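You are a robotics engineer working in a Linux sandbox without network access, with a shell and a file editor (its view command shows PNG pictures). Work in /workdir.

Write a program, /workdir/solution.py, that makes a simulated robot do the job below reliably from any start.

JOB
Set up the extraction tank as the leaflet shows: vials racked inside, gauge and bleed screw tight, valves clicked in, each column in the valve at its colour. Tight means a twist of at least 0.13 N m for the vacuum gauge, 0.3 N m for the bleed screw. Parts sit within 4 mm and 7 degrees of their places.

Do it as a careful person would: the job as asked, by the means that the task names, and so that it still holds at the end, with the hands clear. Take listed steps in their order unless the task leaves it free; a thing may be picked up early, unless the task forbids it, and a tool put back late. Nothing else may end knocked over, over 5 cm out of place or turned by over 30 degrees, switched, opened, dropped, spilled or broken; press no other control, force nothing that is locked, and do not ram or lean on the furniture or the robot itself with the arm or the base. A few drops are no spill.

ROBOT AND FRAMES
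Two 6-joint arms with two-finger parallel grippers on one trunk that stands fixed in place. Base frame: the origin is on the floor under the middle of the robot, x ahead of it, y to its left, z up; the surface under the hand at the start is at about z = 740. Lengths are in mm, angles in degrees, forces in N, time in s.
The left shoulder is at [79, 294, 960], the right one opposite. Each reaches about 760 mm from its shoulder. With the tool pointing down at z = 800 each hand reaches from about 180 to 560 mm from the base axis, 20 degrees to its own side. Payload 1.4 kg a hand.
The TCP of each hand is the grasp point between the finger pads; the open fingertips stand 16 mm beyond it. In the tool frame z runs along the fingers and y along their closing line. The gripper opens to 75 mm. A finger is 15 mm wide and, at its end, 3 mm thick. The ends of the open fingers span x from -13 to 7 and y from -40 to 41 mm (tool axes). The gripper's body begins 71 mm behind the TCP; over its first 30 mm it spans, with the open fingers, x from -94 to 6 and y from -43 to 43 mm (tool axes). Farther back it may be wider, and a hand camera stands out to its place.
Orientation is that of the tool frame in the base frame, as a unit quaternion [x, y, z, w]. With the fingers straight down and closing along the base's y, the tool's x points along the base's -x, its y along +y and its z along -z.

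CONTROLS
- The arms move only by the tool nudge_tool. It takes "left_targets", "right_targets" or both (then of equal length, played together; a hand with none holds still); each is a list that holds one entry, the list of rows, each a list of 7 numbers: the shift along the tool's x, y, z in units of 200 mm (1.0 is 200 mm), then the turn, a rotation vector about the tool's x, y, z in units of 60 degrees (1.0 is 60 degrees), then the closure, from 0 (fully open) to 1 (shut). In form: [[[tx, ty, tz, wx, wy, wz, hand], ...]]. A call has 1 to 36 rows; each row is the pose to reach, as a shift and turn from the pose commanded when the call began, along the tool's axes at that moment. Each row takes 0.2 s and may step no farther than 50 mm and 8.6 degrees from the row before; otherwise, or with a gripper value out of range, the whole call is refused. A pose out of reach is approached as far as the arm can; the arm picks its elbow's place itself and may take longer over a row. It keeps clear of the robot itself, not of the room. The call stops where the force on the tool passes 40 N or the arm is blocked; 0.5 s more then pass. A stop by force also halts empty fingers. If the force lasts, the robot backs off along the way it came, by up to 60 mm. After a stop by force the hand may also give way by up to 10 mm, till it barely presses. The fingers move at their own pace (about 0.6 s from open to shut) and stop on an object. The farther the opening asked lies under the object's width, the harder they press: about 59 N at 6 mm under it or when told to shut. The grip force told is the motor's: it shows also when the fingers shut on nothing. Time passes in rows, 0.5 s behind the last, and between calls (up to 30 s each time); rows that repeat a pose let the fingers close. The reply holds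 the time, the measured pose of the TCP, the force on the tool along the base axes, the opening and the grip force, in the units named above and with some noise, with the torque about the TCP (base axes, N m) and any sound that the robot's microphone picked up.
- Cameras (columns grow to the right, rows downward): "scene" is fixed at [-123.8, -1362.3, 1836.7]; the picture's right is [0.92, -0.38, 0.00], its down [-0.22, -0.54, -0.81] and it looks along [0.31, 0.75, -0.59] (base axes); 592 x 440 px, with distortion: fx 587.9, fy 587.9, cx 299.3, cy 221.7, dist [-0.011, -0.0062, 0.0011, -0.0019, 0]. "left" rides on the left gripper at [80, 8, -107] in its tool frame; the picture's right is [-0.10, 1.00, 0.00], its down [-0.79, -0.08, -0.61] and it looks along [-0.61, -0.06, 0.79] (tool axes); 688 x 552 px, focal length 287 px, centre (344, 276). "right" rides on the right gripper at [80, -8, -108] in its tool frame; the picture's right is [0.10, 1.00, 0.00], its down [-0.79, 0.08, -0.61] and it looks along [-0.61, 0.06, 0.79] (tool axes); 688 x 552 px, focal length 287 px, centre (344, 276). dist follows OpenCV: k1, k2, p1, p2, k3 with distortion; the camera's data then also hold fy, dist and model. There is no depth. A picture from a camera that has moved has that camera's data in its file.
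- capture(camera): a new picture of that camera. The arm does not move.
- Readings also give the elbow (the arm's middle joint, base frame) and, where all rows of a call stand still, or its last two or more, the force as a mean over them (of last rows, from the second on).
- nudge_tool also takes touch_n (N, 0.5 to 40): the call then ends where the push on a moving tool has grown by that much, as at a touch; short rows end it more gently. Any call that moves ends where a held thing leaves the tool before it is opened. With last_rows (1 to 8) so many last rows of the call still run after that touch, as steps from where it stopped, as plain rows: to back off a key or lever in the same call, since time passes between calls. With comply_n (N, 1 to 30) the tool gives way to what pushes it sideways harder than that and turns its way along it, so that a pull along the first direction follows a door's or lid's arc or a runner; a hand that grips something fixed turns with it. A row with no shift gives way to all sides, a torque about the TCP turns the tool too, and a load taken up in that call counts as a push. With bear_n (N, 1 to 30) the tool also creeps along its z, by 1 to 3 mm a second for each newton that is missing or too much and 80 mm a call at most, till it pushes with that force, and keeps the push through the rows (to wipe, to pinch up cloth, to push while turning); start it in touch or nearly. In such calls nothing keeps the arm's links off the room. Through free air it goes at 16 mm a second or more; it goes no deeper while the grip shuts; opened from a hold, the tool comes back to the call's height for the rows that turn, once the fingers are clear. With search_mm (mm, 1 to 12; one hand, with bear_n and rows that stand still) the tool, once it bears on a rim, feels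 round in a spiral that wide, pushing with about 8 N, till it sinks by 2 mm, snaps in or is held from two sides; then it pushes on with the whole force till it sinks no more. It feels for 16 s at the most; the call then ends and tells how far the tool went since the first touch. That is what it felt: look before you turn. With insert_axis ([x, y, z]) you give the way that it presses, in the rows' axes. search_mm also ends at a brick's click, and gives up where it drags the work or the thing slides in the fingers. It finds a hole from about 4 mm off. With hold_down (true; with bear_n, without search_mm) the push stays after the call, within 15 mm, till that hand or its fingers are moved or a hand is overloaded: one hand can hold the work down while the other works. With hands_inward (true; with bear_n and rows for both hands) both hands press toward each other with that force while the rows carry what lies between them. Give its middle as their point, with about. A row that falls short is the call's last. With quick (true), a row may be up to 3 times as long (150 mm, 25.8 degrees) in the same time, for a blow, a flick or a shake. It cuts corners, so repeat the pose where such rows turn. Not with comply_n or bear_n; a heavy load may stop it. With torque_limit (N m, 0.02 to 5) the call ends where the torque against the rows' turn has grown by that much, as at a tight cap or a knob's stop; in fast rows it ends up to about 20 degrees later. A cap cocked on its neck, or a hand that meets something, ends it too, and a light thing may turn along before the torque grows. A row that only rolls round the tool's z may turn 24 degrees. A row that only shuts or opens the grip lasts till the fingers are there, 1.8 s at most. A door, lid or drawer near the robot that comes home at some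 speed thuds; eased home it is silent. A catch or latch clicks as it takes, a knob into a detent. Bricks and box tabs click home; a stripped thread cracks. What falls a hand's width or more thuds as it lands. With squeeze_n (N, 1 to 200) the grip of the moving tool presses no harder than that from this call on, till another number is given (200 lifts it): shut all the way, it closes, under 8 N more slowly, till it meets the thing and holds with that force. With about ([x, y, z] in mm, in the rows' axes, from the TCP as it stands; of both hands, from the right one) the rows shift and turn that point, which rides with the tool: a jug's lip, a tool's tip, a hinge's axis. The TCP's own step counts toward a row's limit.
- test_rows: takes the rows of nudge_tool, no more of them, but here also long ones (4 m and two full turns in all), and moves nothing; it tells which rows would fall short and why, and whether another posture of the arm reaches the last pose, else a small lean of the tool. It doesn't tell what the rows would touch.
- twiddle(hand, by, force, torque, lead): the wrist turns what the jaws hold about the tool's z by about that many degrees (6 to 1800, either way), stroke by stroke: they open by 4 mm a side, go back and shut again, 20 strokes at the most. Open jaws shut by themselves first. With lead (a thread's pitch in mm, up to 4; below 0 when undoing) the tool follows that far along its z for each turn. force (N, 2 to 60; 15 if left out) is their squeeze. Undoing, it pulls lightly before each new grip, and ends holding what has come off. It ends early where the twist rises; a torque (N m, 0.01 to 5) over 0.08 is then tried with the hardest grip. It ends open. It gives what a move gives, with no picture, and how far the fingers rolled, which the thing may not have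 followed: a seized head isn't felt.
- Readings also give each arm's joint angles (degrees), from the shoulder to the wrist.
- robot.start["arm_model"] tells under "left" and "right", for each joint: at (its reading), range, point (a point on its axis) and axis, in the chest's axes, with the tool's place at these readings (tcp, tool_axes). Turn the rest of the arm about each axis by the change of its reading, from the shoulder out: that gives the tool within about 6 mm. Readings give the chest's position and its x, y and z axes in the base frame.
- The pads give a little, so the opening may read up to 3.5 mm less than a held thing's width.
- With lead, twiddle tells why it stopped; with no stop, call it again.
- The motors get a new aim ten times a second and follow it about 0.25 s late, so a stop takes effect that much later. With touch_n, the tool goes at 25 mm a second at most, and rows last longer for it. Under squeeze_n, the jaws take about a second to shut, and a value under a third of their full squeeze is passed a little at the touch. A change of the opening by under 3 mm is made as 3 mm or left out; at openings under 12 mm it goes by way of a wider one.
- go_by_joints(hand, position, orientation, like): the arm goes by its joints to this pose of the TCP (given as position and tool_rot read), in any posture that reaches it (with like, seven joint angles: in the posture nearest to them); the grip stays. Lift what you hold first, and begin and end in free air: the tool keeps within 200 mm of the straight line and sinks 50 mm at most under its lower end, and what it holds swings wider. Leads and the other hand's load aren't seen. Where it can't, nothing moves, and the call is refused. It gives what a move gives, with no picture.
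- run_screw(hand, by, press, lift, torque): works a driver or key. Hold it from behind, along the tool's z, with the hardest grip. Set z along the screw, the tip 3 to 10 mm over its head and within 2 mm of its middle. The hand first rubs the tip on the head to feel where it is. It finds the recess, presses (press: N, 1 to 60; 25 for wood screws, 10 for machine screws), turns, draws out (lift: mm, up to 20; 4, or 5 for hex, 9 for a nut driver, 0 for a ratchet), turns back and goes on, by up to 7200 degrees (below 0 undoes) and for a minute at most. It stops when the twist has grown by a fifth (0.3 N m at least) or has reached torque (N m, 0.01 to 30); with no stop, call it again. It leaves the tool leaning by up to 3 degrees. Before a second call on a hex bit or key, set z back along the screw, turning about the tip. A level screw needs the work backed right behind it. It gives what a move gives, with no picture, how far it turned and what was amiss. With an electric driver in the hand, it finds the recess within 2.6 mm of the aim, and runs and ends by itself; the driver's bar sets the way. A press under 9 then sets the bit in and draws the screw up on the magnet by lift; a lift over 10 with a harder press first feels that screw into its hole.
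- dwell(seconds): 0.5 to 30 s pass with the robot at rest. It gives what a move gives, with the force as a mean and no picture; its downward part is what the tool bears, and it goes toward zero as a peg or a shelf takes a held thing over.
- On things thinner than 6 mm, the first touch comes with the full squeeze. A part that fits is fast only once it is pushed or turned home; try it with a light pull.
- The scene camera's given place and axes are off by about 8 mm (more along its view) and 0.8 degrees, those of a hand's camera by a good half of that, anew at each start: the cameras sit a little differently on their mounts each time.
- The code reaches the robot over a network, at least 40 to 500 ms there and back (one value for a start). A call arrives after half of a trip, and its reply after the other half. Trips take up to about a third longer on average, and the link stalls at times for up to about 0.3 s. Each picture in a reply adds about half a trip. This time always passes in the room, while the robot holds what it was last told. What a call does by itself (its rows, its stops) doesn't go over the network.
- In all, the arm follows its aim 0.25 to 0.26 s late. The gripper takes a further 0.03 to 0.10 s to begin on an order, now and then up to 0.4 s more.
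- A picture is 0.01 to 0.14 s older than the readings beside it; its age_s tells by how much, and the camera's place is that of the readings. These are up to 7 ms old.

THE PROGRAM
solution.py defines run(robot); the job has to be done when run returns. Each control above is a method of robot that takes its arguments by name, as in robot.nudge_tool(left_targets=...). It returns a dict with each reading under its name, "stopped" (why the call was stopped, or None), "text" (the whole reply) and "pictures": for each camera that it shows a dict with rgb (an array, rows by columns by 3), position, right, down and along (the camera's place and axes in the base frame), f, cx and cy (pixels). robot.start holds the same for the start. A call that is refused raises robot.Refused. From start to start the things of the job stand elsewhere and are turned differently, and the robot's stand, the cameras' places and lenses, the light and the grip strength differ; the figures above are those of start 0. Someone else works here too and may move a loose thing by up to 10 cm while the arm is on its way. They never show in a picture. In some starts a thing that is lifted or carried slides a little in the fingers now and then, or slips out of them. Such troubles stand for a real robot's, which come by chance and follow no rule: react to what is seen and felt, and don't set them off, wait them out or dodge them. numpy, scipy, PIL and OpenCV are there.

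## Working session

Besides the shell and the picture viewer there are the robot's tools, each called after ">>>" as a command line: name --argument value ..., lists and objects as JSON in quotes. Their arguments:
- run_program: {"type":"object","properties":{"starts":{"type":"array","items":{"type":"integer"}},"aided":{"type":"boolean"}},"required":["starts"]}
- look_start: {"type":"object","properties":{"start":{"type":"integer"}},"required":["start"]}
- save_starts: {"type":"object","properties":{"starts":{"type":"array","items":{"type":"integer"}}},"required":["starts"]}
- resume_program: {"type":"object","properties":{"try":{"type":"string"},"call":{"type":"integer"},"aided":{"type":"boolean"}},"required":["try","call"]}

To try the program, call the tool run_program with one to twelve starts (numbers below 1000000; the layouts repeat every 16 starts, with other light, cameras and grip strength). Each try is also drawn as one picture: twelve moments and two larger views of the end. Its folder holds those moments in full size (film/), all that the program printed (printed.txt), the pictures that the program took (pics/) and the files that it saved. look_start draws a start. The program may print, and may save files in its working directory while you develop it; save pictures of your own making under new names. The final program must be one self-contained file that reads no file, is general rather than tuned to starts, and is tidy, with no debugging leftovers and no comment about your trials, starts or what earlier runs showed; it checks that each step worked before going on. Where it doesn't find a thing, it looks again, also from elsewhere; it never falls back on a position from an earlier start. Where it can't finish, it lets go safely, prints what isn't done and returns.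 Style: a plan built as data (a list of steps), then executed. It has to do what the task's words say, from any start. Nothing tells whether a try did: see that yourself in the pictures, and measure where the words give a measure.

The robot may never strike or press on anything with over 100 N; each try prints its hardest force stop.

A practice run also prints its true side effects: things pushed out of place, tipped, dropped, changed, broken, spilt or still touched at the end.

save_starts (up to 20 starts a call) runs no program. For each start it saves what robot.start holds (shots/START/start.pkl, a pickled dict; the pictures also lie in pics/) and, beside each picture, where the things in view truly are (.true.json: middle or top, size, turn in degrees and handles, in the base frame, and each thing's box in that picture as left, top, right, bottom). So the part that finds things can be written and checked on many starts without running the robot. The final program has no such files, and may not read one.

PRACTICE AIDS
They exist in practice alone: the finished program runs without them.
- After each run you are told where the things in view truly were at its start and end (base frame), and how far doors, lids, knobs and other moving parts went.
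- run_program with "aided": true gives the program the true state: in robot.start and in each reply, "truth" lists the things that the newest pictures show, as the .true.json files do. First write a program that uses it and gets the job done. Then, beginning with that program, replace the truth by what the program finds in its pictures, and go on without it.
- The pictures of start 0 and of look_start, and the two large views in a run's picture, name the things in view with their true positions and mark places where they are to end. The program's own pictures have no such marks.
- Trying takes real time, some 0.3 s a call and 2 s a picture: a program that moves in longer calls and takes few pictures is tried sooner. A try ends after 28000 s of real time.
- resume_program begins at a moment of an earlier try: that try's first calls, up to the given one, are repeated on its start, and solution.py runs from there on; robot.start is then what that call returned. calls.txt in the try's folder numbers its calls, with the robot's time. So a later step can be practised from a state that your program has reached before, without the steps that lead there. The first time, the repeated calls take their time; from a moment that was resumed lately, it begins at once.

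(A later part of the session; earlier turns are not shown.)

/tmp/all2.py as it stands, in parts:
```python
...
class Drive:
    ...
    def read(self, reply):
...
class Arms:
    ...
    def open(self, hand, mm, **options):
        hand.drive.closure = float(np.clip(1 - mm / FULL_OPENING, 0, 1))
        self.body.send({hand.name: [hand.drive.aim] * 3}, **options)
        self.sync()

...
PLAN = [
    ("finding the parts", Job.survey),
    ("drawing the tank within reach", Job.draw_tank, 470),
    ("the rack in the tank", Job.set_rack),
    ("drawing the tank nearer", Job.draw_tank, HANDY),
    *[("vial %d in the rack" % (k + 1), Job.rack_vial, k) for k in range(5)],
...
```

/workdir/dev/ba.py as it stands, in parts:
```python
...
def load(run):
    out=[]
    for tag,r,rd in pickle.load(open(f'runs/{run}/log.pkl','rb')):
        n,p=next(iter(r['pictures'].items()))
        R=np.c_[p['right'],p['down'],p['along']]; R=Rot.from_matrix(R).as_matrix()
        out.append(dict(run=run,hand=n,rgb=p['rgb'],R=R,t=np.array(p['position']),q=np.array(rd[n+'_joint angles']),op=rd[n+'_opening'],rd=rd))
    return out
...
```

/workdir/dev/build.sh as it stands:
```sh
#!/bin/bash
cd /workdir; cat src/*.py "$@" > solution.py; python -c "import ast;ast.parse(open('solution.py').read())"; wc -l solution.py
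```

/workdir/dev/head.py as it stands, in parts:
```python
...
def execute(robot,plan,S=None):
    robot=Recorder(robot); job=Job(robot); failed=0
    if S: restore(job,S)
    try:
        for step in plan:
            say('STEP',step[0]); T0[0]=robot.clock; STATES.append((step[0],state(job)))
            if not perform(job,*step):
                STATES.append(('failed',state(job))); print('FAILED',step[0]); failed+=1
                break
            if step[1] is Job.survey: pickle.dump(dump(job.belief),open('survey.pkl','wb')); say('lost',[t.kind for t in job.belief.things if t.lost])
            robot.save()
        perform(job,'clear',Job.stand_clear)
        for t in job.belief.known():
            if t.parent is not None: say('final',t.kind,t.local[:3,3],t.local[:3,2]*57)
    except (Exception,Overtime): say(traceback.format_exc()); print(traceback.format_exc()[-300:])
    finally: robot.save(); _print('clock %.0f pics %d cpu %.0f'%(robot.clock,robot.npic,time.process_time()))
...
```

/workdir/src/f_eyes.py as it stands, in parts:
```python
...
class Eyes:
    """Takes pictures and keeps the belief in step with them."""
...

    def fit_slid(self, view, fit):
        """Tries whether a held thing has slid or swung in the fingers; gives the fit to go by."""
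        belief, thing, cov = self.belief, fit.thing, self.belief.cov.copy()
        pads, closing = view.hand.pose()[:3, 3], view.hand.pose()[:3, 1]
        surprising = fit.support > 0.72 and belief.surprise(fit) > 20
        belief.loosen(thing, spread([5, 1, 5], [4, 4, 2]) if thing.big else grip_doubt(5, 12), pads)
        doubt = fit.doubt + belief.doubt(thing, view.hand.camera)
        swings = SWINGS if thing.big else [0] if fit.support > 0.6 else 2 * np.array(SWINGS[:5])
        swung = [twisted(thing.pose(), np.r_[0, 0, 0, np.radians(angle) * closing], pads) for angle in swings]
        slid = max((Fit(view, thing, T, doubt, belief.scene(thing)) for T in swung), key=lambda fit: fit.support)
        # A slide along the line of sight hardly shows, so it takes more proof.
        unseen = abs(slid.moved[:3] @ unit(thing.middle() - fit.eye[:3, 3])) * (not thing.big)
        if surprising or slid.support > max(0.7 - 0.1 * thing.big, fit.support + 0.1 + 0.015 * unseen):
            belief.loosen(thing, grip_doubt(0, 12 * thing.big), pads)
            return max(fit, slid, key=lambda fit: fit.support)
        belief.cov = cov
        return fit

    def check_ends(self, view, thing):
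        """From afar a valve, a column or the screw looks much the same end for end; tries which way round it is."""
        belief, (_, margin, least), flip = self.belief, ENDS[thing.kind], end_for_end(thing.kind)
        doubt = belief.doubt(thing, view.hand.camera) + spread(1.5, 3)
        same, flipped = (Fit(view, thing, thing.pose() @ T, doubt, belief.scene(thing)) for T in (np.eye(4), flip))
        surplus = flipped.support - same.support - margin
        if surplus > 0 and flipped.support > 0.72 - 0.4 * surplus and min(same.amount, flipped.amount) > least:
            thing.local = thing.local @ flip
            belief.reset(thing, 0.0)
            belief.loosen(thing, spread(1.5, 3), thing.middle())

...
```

```bash
cd /workdir; sed -n 150,307p src/a_motion.py
```

```text
    def weight_torques(self, q):
        T, points, axes = self.forward(q)
        centres = np.array([(points[1] + points[2]) / 2, (points[2] + points[3]) / 2,
                            (points[3] + points[4]) / 2, points[4], points[5] + 30 * T[:3, 2]])
        moments = np.array(LINK_MASSES)[:, None] * centres
        torques = np.zeros(6)
        for j in range(1, 6):
            lever = moments[j - 1:].sum(0) - sum(LINK_MASSES[j - 1:]) * points[j]
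            torques[j] = -9.81e-3 * (lever[1] * axes[j, 0] - lever[0] * axes[j, 1])
        return torques


class Drive:
    """Moves one arm by joint paths and makes up for its soft, sticky joints."""

    def __init__(self, name, start):
        self.name = name
        self.chain = Chain(start["arm_model"][name], np.array([0.0, 0.0, round(start["chest position"][2])]))
        self.closure = max(0.0, 1 - start[name + "_opening"] / FULL_OPENING)
        self.q = None
        self.read(start)
        self.lag = np.stack([np.zeros(6), DEAD_BAND], 1)          # per joint: bias and half dead band
        self.lag_cov = np.array([np.diag([0.01 ** 2, (0.4 * w) ** 2]) for w in DEAD_BAND])
        self.anchor()

    def read(self, reply):
        name = self.name
        self.told = frame(reply[name + "_position"], Rotation.from_quat(reply[name + "_tool_rot"]).as_matrix())
        rough = np.radians(np.array(reply[name + "_joint angles"])[JOINTS])
        T = self.chain.forward(rough)[0]
        J = self.chain.jacobian(rough) * np.array([10, 10, 10, 1e3, 1e3, 1e3])[:, None]
        error = np.r_[10 * (self.told[:3, 3] - T[:3, 3]), 1e3 * turn_of(self.told[:3, :3] @ T[:3, :3].T)]
        self.motors = rough + np.linalg.solve(J.T @ J + 1e6 * np.eye(6), J.T @ error)
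        self.trail(self.motors if self.q is None else self.q)
        self.opening = reply[name + "_opening"]
        self.grip_force = reply[name + "_grip_force"]
        self.force = np.array(reply[name + "_contact_force"])
        self.torque = np.array(reply[name + "_ft_torque"])

    def trail(self, before):
        """The joints stay where they were before, as far as the gears' backlash lets them."""
        self.q = np.clip(before, self.motors - BACKLASH, self.motors + BACKLASH)

    def anchor(self):
        """Takes the command to be where the arm is, after a call that moved it by itself."""
        self.aim = self.motors.copy()
        self.way = np.zeros(6)
        self.lag[:, 0] = 0
        self.unsettle(0.015)

    def unsettle(self, radians):
        self.lag_cov[:, 0, 0] += radians ** 2

    def aims(self, path, wrench=None):
        """Commanded joint angles that make the arm follow a path while it pushes with a wrench."""
        out, way, mark = [], self.way.copy(), self.q.copy()
        for k, q in enumerate(path):
            moving = np.abs(q - mark) > np.radians(0.04)
            way[moving] = np.sign(q - mark)[moving]
            mark[moving] = q[moving]
            aim = q + self.lag[:, 0] + self.lag[:, 1] * way
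            if wrench is not None:
                aim = aim + self.chain.jacobian(q).T @ (wrench[k] * [1e-3, 1e-3, 1e-3, 1, 1, 1]) / SPRINGS
            out.append(np.clip(aim, self.chain.low + 0.004, self.chain.high - 0.004))
        return out, way

    def learn(self, before):
        """Updates the friction model from where a move through free air has ended."""
        travel = np.abs(self.q - before).max()
        for j in range(6):
            P = self.lag_cov[j] + np.diag([(0.0012 + 0.012 * min(travel, 1.0)) ** 2, 0.0003 ** 2])
            h = np.array([1.0, self.way[j]])
            gain = P @ h / (h @ P @ h + 0.0006 ** 2)
            self.lag[j] += gain * (self.aim[j] - self.q[j] - h @ self.lag[j])
            self.lag[j, 1] = np.clip(self.lag[j, 1], 0.2 * DEAD_BAND[j], 2.5 * DEAD_BAND[j])
            self.lag_cov[j] = P - np.outer(gain, h @ P)

    def fits_rows(self, a, b, count):
        """Whether a number of rows will do to get from one commanded posture to another."""
        frames = [self.chain.forward(a + (b - a) * k / count)[0] for k in range(count + 1)]
        return all(mm < 44 and degrees < 7.6 for mm, degrees in map(gap, frames, frames[1:]))

    def batch(self, aims):
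        """How many of some commanded postures fit into one call, whose turn has to stay under half a circle."""
        turns = 60 * np.array(self.rows(aims[:36]))[:, 3:6]
        steps = np.linalg.norm(np.diff(turns, axis=0, prepend=0), axis=1)
        return int(np.argmax(np.r_[(np.linalg.norm(turns, axis=1) > 150) | (steps > 8.4), True]))

    def rows(self, aims):
        origin = inverse(self.chain.forward(self.aim)[0])
        frames = [origin @ self.chain.forward(aim)[0] for aim in aims]
        return [[float(v) for v in np.r_[T[:3, 3] / 200, np.degrees(turn_of(T[:3, :3])) / 60, self.closure]] for T in frames]


class Body:
    """Both arms, and the calls that move them."""

    def __init__(self, robot):
        self.robot = robot
        self.drives = {name: Drive(name, robot.start) for name in ("left", "right")}
        self.snaps = 0                            # how often something has been heard to snap in
        self.stop = ""                            # why the last call was stopped
        self.clock = 0.0

    def take(self, reply):
        for drive in self.drives.values():
            drive.read(reply)
        self.stop, self.clock = reply["stopped"] or "", reply["clock"]
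        self.snaps += any(line.startswith("heard") and ("snap" in line or "click" in line) for line in reply["text"].splitlines())
        return reply

    def readings(self):
        return {name: (drive.q, drive.opening) for name, drive in self.drives.items()}

    def send(self, aims, **options):
        """Plays commanded joint paths of equal length; says whether they ran to their end."""
        drives = [self.drives[name] for name in aims]
        rows = {drive.name: [] for drive in drives}
        last = {drive.name: drive.aim for drive in drives}
        for k in range(len(aims[drives[0].name])):
            parts = next(n for n in range(1, 999) if all(d.fits_rows(last[d.name], aims[d.name][k], n) for d in drives))
            for name in rows:
                rows[name] += [last[name] + (aims[name][k] - last[name]) * (i + 1) / parts for i in range(parts)]
                last[name] = aims[name][k]
        while rows[drives[0].name]:
            count = min(drive.batch(rows[drive.name]) for drive in drives)
            targets = {drive.name + "_targets": [drive.rows(rows[drive.name][:count])] for drive in drives}
            reply = self.take(self.robot.nudge_tool(**targets, **options))
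            short = re.search(r"out of reach.*?row (\d+)", reply["text"])
            for drive in drives:
                drive.aim = rows[drive.name][(int(short[1]) if short else count) - 1]
                del rows[drive.name][:count]
                if reply["stopped"]:
                    drive.anchor()
                elif short:
                    drive.unsettle(0.01)
            if reply["stopped"] or short:
                return False
        return True

    def follow(self, paths, wrenches=None, slop=np.inf, **options):
        """Moves along joint paths, one per arm; a miss of under slop mm is put down to the joints' friction."""
        count = max(len(path) for path in paths.values())
        aims, before = {}, {}
        for name, path in paths.items():
            drive = self.drives[name]
            before[name] = drive.q
            aims[name], drive.way = drive.aims(path, (wrenches or {}).get(name))
            aims[name] += [aims[name][-1]] * (count - len(path))
        done = self.send(aims, **options)
        for name, path in paths.items() if done else ():
            drive, came = self.drives[name], before[name].copy()
            for q in path:
                came = np.where(np.abs(q - path[-1]) > np.radians(1), q, came)
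            drive.trail(came)
            if gap(drive.told, drive.chain.forward(path[-1])[0])[0] < slop:
                drive.learn(before[name])
        return done
```

```bash
cd /workdir; cat dev/again.py; awk '$1>=855 && $1<=890' runs/019_start54/log.txt | sed 's/\(tan\|rac\|tra\|via\|str\)0\.[0-9]* //g' | cut -c1-150; cat src/g_grips.py
```

```text
"""again.py run step-name-part [src]: replays a step of a run offline with the run's own source, printing each move"""
import sys,pickle,os,glob
run,part=sys.argv[1:3]; sys.path.insert(0,'/workdir/dev'); import rep
os.chdir('/tmp'); exec(compile(open(f'/workdir/runs/{run}/solution.py').read(),'sol','exec'))
run=sys.argv[1]; LOG=sys.stdout
S=[s for n,s in pickle.load(open(f'/workdir/runs/{run}/states.pkl','rb')) if part in n][0]
R=rep.Replay(run); R.k=S['call']; robot=Recorder(R); robot.calls=[None]*R.k; job=Job(robot); restore(job,S); LIMIT=STEP_LIMIT=1e9
def f(s,r,b,h,path,*a,**k):
    T=h.forward(path[-1])[0]; d=h.drive
    return ['      move',h.name[0],T[:3,3],'miss',h.pose()[:3,3]-T[:3,3],'dq',np.degrees(h.q-path[-1]),'aim-q',np.degrees(d.aim-h.q),'band',np.degrees(d.lag[:,1])]
trace(Arms,'follow',f)
if len(sys.argv)>3: exec(open(sys.argv[3]).read())
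step=[s for s in PLAN if part in s[0]][0]
try: step[1](job,*step[2:])
except (rep.End,Trouble) as e: print('END',e)
 855  1685   look r yel0.69 shift [-0.5  0.2  0.1] 3.0deg
 855  1685   entered [ 0.3 -0.3  0.1] lean 2.8 
 859  1690   look r 
 859  1690  put yellow [ 0.1 -0.3 -1. ] lean 0.9
 859  1690 STEP column 3 in its valve
 859  1690  plan green [581.4 235.5 774.4] axis [0. 0. 1.] left a45 w15 [ 0.  0. 60.] cost 5.3   0.6s
 862  1702   look l 
 864  1704   straddle (576 235 803 y0 p45) err [ 0.3 -0.6  0.1] open 32
 865  1706   grasp 18.4/14.8 26N
 867  1708   look l gre0.96 shift [ 2.4 -0.8 -6. ] 1.2deg
 869  1716   look l gre0.43 shift [0. 0. 0.] 0.0deg
 869  1716   carry (408 -142 957 y-90 p46) open 17.6 [ 1.  -5.7 28. ] lean 1.3
 871  1723   look r gre0.40 shift [-0.  0.  0.] 0.0deg
 872  1729   side look [ 1.  -5.7 28. ] -> [ 1.9 -5.1 26.2] lean 1.2
 879  1738    lower [-0.8  0.2 13.9] -> [ 0.7 -0.9  0.1] F [ 0.4 -2.1  3.8]
 880  1738   look l  shift [-0.  0.  0.] 0.0deg
 880  1738   entered [ 0.6 -1.   0.5] lean 0.2 
 882  1741      <nudge_tool>  heard: thud
 883  1743      <nudge_tool>  heard: thud, thud
 884  1743   look l gre0.48
 884  1743  put green [-0.   0.   0.5] lean 0.0
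 884  1743 STEP column 4 in its valve
 884  1743  plan blue [341.6 195.1 747.4] axis [-0.4  0.9  0. ] right a120 w15 [-4.9  0.  59.5] cost 15.7 STOP [ 303.4 -113.8  749.6] None  9.4s
 888  1770   look r 
 890  1773   straddle (334 213 758 y-249 p32) err [-2.2 -1.8 -2. ] open 32

# ---------------------------------------------------------------- choosing grips

Grip = namedtuple("Grip", "frame width cost")     # the tool's frame within the thing's
Stance = namedtuple("Stance", "cost frame opening")

HOVER = 14.0                                      # how far over its seat's mouth a thing is held for a last look
TIPS, PADS = (1, 0, 11.5), (-1, 0, 7)             # points between the fingers that a thing's axis may pass through
BULGES = [(-90, 0, -71), (80, 0, -107)]           # the back of the gripper, and the camera
ROUND_GRIPS = {"vial": [59, 45], "valve": [25.5], "gauge": [25], "screw": [20.5], **dict.fromkeys(COLOURS, [60, 45, 32])}
PITCHES = [-135, -120, -105, -90, -75, -60, -45, -38, -30, -15, 0, 15, 30, 45, 55, 65, 75, 82, 90, 105, 120, 135, 142]
LONG_GRIPS = {"rack": (48, 28.0, PADS), "lid": (20.5, 30.2, TIPS)}
TABS = [(-96, 0, 61), (96, 0, 61)]                # the rack's handles, for where no finger fits beside it


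@lru_cache(maxsize=None)
def grips(kind):
    """The ways to hold a kind of thing."""
    shape, found = SHAPES[kind], []
    if kind in LONG_GRIPS:
        height, width, pinch = LONG_GRIPS[kind]
        for yaw, pitch in product((0, 180), (-15, 0, 12, 24)):
            found += [Grip(tool([x, 0, height], yaw, pitch) @ frame(np.negative(pinch)), width, abs(x) / 12 + abs(pitch) / 25)
                      for x in (-34, -17, 0, 17, 34)]
            found += [Grip(tool(tab, yaw + 90, pitch) @ frame(np.negative(TIPS)), 7.4, 18 + abs(pitch) / 25)
                      for tab in TABS if kind == "rack"]
        return found
    for rank, height in enumerate(ROUND_GRIPS[kind]):
        width = 2 * max(radius for _, _, radius, low, high in shape.rods if low <= height <= high)
        for pitch in PITCHES + [-165, -150, 150, 165, 180] * (kind in THREADS):
            for pinch in (PADS, TIPS):
                T = tool([0, 0, height], 0, pitch) @ frame(np.negative(pinch))
                snag = -gripper(round(width), 1).distance(apply(inverse(T), shape.cloud)).min()
                end_on = kind == "valve" and -60 < pitch < -20           # the camera would look down its axis
                if snag < 2.6:
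                    found.append(Grip(T, width, abs(pitch - 15) / 70 + (pinch is TIPS) + 0.3 * rank + 2.5 * (snag > 1) + 3 * end_on))
    if kind == "valve":                           # end to end, for one that lies where no finger fits beside it
        lying = frame(shape.centre, turn([0, -np.pi / 2, 0]))
        found += [Grip(lying @ tool([0, 0, 0], yaw, pitch) @ frame(np.negative(TIPS)), 2 * shape.half[2], 3 + abs(pitch) / 40)
                  for yaw in (-90, 90) for pitch in (-30, -15, 0, 15, 30, 45)]
    return found


def tilt_of(T):
    """By how many degrees a tool frame is off pointing straight down."""
    return np.degrees(np.arccos(np.clip(-T[2, 2], -1, 1)))


def lift_of(thing):
    return max(0.0, thing.sunk_to - thing.pose()[2, 3]) + 28


def alike(thing, T):
    """Frames in which a thing would look the same as in a given one."""
    if thing.big:
        return [T]
    axis, height = T[:3, 2], ROUND_GRIPS[thing.kind][0]
    if abs(axis[2]) > 0.985:
        R = np.diag([1.0, np.sign(axis[2]), np.sign(axis[2])])
        return [frame(T[:3, 3] + height * (axis - R[:, 2]), spin(angle) @ R) for angle in range(0, 360, 15)]
    level = unit(cross(UP, axis))
    R = np.c_[cross(level, axis), level, axis]
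    return [frame(T[:3, 3], R @ spin(angle)) for angle in (0, 180, 13, -13, 167, 193, 25, -25, 155, 205)]


# Ways to straddle a thing: cost, room at each finger, a shift across and along it, a turn and a lean.
STRADDLES = [(0, 7, 0, 0, 0, 0), (1.2, 4.5, 0, 0, 0, 0), (2.2, 2.5, 0, 0, 0, 0)]
SKEW_STRADDLES = sorted(STRADDLES + [(2.4 + 0.5 * abs(across) + 0.2 * abs(along) + 0.05 * abs(degrees), 4, across, along, degrees, 0)
                                     for across in (0, -2, 2, -4.5, 4.5, -7, 7) for along in (0, -4, 4) for degrees in (0, -20, 20)])
LEANING_STRADDLES = STRADDLES + [(2.4 + 0.3 * abs(lean), 6, 0, 0, 0, lean) for lean in (-7, 7, -12, 12, -17, 17)]


class Stances:
    """Rates how a hand can come straight down to take up, or to put down, a thing that has a frame."""

    def __init__(self, room, thing, T, rise, taking, tight=0.0):
        self.room, self.hand, self.frames, self.rise = room, room.hand, alike(thing, T), rise
        self.tight = tight                        # the least clearance that will do
        self.care = 1 if taking else 2
        self.widest = 0 if thing.big else 2 * thing.shape.rods[:, 2].max()
        self.straddles, self.skews = STRADDLES, [0]
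        if taking and (thing.big or abs(T[2, 2]) < 0.3):
            self.straddles = LEANING_STRADDLES if thing.big else SKEW_STRADDLES
            self.skews += [-28, 28] * (thing.kind == "valve")            # for more reach; the pads turn it square
        self.watched = not (taking or thing.big) and rise < 30 and T[2, 2] > 0.9
        self.reached, self.rated = {}, {}

    def awkwardness(self, T, q, leeway):
        tilt, bend = tilt_of(T), abs(np.degrees(q[4]) - 90)
        return (self.care * (max(0, tilt - 30) / 25 + max(0, tilt - 56) / 6) + 6 * abs(T[2, 1]) + 20 * max(0, abs(T[2, 1]) - 0.27)
                + 4 * (self.care - 1) * max(0, T[2, 0] - 0.35)
                + max(0, 14 - leeway) / 5 + bend / 100 + max(0, bend - 38) ** 2 / 200 + 0.25 * abs(q[5]))

    def is_blind(self, T):
        """Whether something hides a shallow seat from the camera of a hand that hovers over a frame."""
        eye, mouth = apply(T, self.hand.camera.local[:3, 3]) + self.rise * UP, self.frames[0][:3, 3] + (self.rise - HOVER + 4) * UP
        return self.watched and self.room.distance(np.linspace(eye, mouth, 24)[:-2]) < 2

    def reachable(self, grip, near=None):
        """The tool frames in reach for a grip, each with what its posture costs."""
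        if id(grip) not in self.reached:
            options = []
            for T, skew in product((T @ grip.frame for T in self.frames), self.skews):
                T = turned(T, apply(T, TIPS), skew) if skew else T
                in_the_open = T[2, 2] < 0.1 and apply(T, BULGES)[:, 2].min() > BENCH
                low = self.hand.solve(T, False) if in_the_open else None
                high = None if low is None else self.hand.solve(shifted(T, self.rise * UP), False)
                leeway = 0 if high is None else min(self.hand.leeway(low), self.hand.leeway(high))
                if leeway > 1:
                    way = 0 if near is None else np.abs(high - near).max()
                    options.append((self.awkwardness(T, low, leeway) + 2 * way + abs(skew) / 4 + 2.5 * self.is_blind(T), T, skew))
            self.reached[id(grip)] = sorted(options, key=lambda option: option[0])
        return self.reached[id(grip)]

    def bound(self, grip):
        """What a grip costs here at least."""
        if id(grip) in self.rated:
            return self.rated[id(grip)].cost
        return self.reachable(grip)[0][0] if self.reachable(grip) else np.inf

    def best(self, grip, near=None):
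        if id(grip) not in self.rated:
            best = Stance(np.inf, None, None)
            for (cost, T, skew), (extra, slack, across, along, degrees, lean) in product(self.reachable(grip, near), self.straddles):
                if cost + extra < best.cost and not (skew and extra):
                    opening, least = max(grip.width, self.widest - 1) + 2 * slack + abs(skew) / 7, 5.0
                    ahead = cross(UP, T[:3, 1])
                    S = twisted(T, np.r_[across * T[:3, 1] + along * ahead, np.radians(degrees * UP + lean * ahead)], apply(T, TIPS))
                    for z in (0, 10, 22, 36, self.rise):
                        if least > self.tight and z <= self.rise and cost + extra + 0.6 * (5 - least) < best.cost:
                            least = min(least, self.room.clearance(shifted(S, z * UP), opening))
                    total = cost + extra + 0.6 * (5 - least)
                    q = self.hand.solve(S) if least > self.tight and total < best.cost else None
                    if q is not None and self.room.arm_room(q, opening) > 2 * self.tight:
                        trunk = self.hand.trunk_room(q, opening)
                        if trunk > 14 + 0.5 * self.tight:
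                            best = min(best, Stance(total + max(0, 30 - trunk) / 7, S, opening), key=lambda stance: stance.cost)
            self.rated[id(grip)] = best
        return self.rated[id(grip)]


def nowhere(places):
    return np.zeros(len(places), bool)


class Planner:
    """Chooses the hand and the grip for a transfer, and a stop on the way where one grip won't do."""

    def __init__(self, belief, thing, tight=0.0):
        self.belief, self.thing, self.tight = belief, thing, tight
        self.rooms = [Room(belief, hand, [thing], alone=True) for hand in belief.hands.values()]
        self.others = [other for other in belief.known() if other is not thing and other.root() not in belief.hands.values()]
        self.source = [Stances(room, thing, thing.pose(), lift_of(thing), True, tight) for room in self.rooms]

    def at(self, seat):
        return [Stances(room, self.thing, seat_frame(seat), seat.depth + HOVER, False, self.tight) for room in self.rooms]

    def options(self, ends):
        """Each grip of each hand with its own cost, and what it costs at least at one end of a transfer; the cheapest first."""
        options = [(grip.cost + 3 * self.thing.failed.count((end.hand.name, id(grip))), end.bound(grip), side, grip)
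                   for side, end in enumerate(ends) for grip in grips(self.thing.kind)]
        return sorted(options, key=lambda option: option[0] + option[1])

    def transfer(self, ends, others, limit=np.inf):
        """The least cost under a limit of a transfer between two places, and its hand and grip."""
        choice = None
        for own, bound, side, grip in self.options(ends):
            if own + bound >= limit:
                break
            here, there = ends[side], others[side]
            if own + bound + there.bound(grip) < limit and own + here.best(grip).cost + there.bound(grip) < limit:
                cost = own + here.best(grip).cost + there.best(grip).cost
                if cost < limit:
                    limit, choice = cost, (here.hand, grip)
        return limit, choice

    def sidelined(self, y):
        """By how much a place is too near to the sides of the job's area, where other people's things may stand."""
        right, left = self.belief.area[:, 1]
        return np.maximum(0, 85 - np.minimum(y - right, left - y))

    def open_spots(self, keep_off):
        """Handy places on the bench with room around them."""
        (front, right), (back, left) = self.belief.area
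        spots = np.array([[x, y, BENCH + 7] for x in np.arange(front + 22, back - 20, 12) for y in np.arange(right + 15, left - 10, 12)])
        free = np.min([other.shape.distance(apply(inverse(other.pose()), spots)) for other in self.others], 0)
        reach = np.min([np.linalg.norm(spots[:, :2] - room.hand.chain.points[0, :2], axis=1) for room in self.rooms], 0)
        merit = (np.minimum(free, 70) + 0.4 * np.minimum(spots[:, 0] - front, 60) - 0.15 * np.abs(reach - 330)
                 - 0.05 * np.linalg.norm(spots - self.thing.middle(), axis=1) - 0.6 * self.sidelined(spots[:, 1]))
        merit[(free < 26) | keep_off(spots[:, :2])] = -np.inf
        for _ in range(8):
            if np.isfinite(merit.max()):
                spot = spots[merit.argmax()]
                merit[np.linalg.norm(spots - spot, axis=1) < 110] = -np.inf
                yield spot

    def stops(self, keep_off, tilts):
        """Places to put the thing down, each with a surcharge: on the bench, and in empty holes."""
        thing, seats = self.thing, []
        stands = int(thing.kind in THREADS and thing.pose()[2, 2] > -0.7)
        poses = [(0, 0)] * stands + list(product(range(0, 360, 45), tilts[stands:]))
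        for spot, (yaw, tilt) in product(self.open_spots(keep_off), poses):
            R = Rotation.from_euler("ZY", (yaw, tilt), degrees=True).as_matrix()
            place = np.r_[(spot - R @ thing.shape.centre)[:2], BENCH - (thing.shape.extremes @ R[2]).min()]
            rolls_off = (1 + 2 * (thing.kind == "vial")) * abs(R[1, 2]) * max(0, 1.5 - (spot[0] - self.belief.area[0, 0]) / 80)
            extra = 2 * (thing.kind == "vial") + rolls_off + abs(wrap(tilt, 90)) / 4 + 6 * stands * (tilt > 0)
            extra += self.sidelined(spot[1]) ** 2 / 400
            seats.append((extra + norm(place - thing.middle()) / 150, Seat(None, frame(place, R), 10)))
        for holder in (other for other in self.others if other.kind == HOLDER_OF.get(thing.kind)):
            floor, mouth = HOLDERS[holder.kind]
            for x in STORES:
                top = apply(holder.pose(), [[x, 0, mouth + 10]])
                if all(other.shape.distance(apply(inverse(other.pose()), top))[0] > 12
                       for other in self.others + [thing] if other is not holder):
                    seats.append((2.0, Seat(holder, frame([x, 0, floor]), mouth - floor, 5)))
        return sorted(seats, key=lambda pair: pair[0])

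    def plan(self, seat, keep_off=nowhere, aside=False):
        """The cost, the hand, the grip and the seat of the next transfer, if there is one; with aside, of one to a stop."""
        goal = seat and self.at(seat)
        best, choice = (np.inf, None) if aside else self.transfer(self.source, goal)
        first = seat
        if best > 11 and not self.thing.big:
            best -= 4
            for extra, stop in self.stops(keep_off, (90, 105, 120) if self.thing.pose()[2, 2] < -0.7 else (90,)):
                between = self.at(stop)
                least = min(sum(self.options(goal)[0][:2]), 40) if goal else 0
                cost, leg = self.transfer(self.source, between, best - extra - least)
                if leg:
                    onward, second = self.transfer(goal, between, best - extra - cost) if goal else (0, True)
                    onward = onward if second else 40
                    if extra + cost + onward < best - 0.3:
                        best, choice, first = extra + cost + onward, leg, stop
        return choice and (best, *choice, first)
```

```bash
cd /workdir; export OPENBLAS_NUM_THREADS=1; cat > /tmp/hook.py <<'E'
import re
_s=open('/workdir/src/f_eyes.py').read(); _a=_s.index('    def fit_slid'); _b=_s.index('    def check_ends')
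exec('class N:\n'+_s[_a:_b]); Eyes.fit_slid=N.fit_slid
E
python dev/again.py 019_start54 "column 3" /tmp/hook.py | grep -v "   move" | cut -c1-170 | head -20
```

```text
 859     0  plan green [581.4 235.5 774.4] axis [0. 0. 1.] left a45 w15 [ 0.  0. 60.] cost 5.3   0.7s
 862  1702   look l 
 864  1704   straddle (576 235 803 y0 p45) err [ 0.3 -0.6  0.1] open 32
 865  1706   grasp 18.4/14.8 26N
 867  1708   look l gre0.96 shift [ 2.4 -0.8 -6. ] 1.2deg
 869  1716   look l gre0.86 shift [ 12.5   0.9 -33.4] 32.8deg
 869  1716   carry (408 -142 957 y-90 p46) open 17.6 [ 1.6 27.1 42. ] lean 32.3
 869  1716   side look [ 1.6 27.1 42. ] -> [ 1.6 27.1 42. ] lean 32.3
 870  1723 PRINT END diverged at 871: nudge_tool for capture
 870  1723 BUG Traceback (most recent call last):
  File "/workdir/dev/again.py", line 14, in <module>
    try: step[1](job,*step[2:])
         ~~~~~~~^^^^^^^^^^^^^^^
  File "sol", line 2810, in set_column
  File "sol", line 2488, in bring
  File "sol", line 2472, in move
  File "sol", line 2921, in g
  File "sol", line 2411, in transfer
  File "sol", line 2393, in insert
  File "sol", line 2332, in peck
```

```bash
cd /workdir; cat > /tmp/tail.py <<'E'

def run(robot):
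    if robot.start['clock']>100:
        class R:
            start=pickle.load(open('/workdir/runs/019_start85/calls.pkl','rb'))[0]; Refused=robot.Refused
            def __getattr__(s,n): return getattr(robot,n)
        S=pickle.load(open('/workdir/runs/019_start85/states.pkl','rb'))[-1][1]
        T0[0]=200
        return execute(R(),PLAN[1:4],S)
    execute(robot,PLAN)
E
sed -i "s/say('STEP',step\[0\]); T0\[0\]=robot.clock;/say('STEP',step[0]); T0[0]=max(T0[0],robot.clock);/" dev/head.py
dev/build.sh dev/head.py /tmp/tail.py; rm -rf src_v20; cp -r src src_v20
```

```text
3034 solution.py
```

>>> resume_program --try "019_start85" --call 74 --aided true

```text
start 85: the program ran to its end; ended at 636 s after 180 calls; force stops 0; side effects: none; picture: runs/020_start85/film.png
truly, at the start (base frame, mm): vacuum tank middle [655.0, -172.0, 788.0], turned -91.0 degrees; vial rack middle [358.0, -193.0, 775.0], turned -87.0 degrees; tank lid middle [487.0, -180.0, 758.0], turned -94.0 degrees; collection vial middle [344.0, -358.0, 778.0], turned -101.0 degrees; extraction column middle [493.0, 150.0, 775.0], turned 148.0 degrees; collection vial middle [391.0, -367.0, 778.0], turned -101.0 degrees; extraction column middle [379.0, 85.0, 781.0], turned -91.0 degrees; collection vial middle [439.0, -377.0, 778.0], turned -101.0 degrees; extraction column middle [553.0, 133.0, 775.0], turned 76.0 degrees; collection vial middle [486.0, -386.0, 778.0], turned -101.0 degrees; extraction column middle [423.0, 164.0, 775.0], turned 9.0 degrees; collection vial middle [533.0, -395.0, 778.0], turned -101.0 degrees; extraction column middle [475.0, 82.0, 781.0], turned -91.0 degrees; vacuum gauge middle [467.0, -568.0, 756.0], turned -80.0 degrees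; bleed screw middle [608.0, -506.0, 753.0], turned -117.0 degrees; flow valve middle [324.0, 54.0, 747.0], turned 7.0 degrees
truly, at the end (base frame, mm): vacuum tank middle [423.0, -163.0, 788.0], turned -90.0 degrees; vial rack middle [423.0, -162.0, 791.0], turned -90.0 degrees; tank lid middle [320.0, -181.0, 758.0], turned -90.0 degrees; collection vial middle [344.0, -358.0, 778.0], turned -101.0 degrees; extraction column middle [493.0, 150.0, 775.0], turned 148.0 degrees; collection vial middle [391.0, -367.0, 778.0], turned -101.0 degrees; extraction column middle [379.0, 85.0, 781.0], turned -91.0 degrees; collection vial middle [439.0, -377.0, 778.0], turned -101.0 degrees; extraction column middle [553.0, 133.0, 775.0], turned 76.0 degrees; collection vial middle [486.0, -386.0, 778.0], turned -101.0 degrees; extraction column middle [423.0, 164.0, 775.0], turned 9.0 degrees; collection vial middle [533.0, -395.0, 778.0], turned -101.0 degrees; extraction column middle [475.0, 82.0, 781.0], turned -91.0 degrees; vacuum gauge middle [467.0, -568.0, 756.0], turned -80.0 degrees; bleed screw middle [608.0, -506.0, 753.0], turned -117.0 degrees; flow valve middle [324.0, 54.0, 747.0], turned 7.0 degrees
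clock 636 pics 36 cpu 48
```

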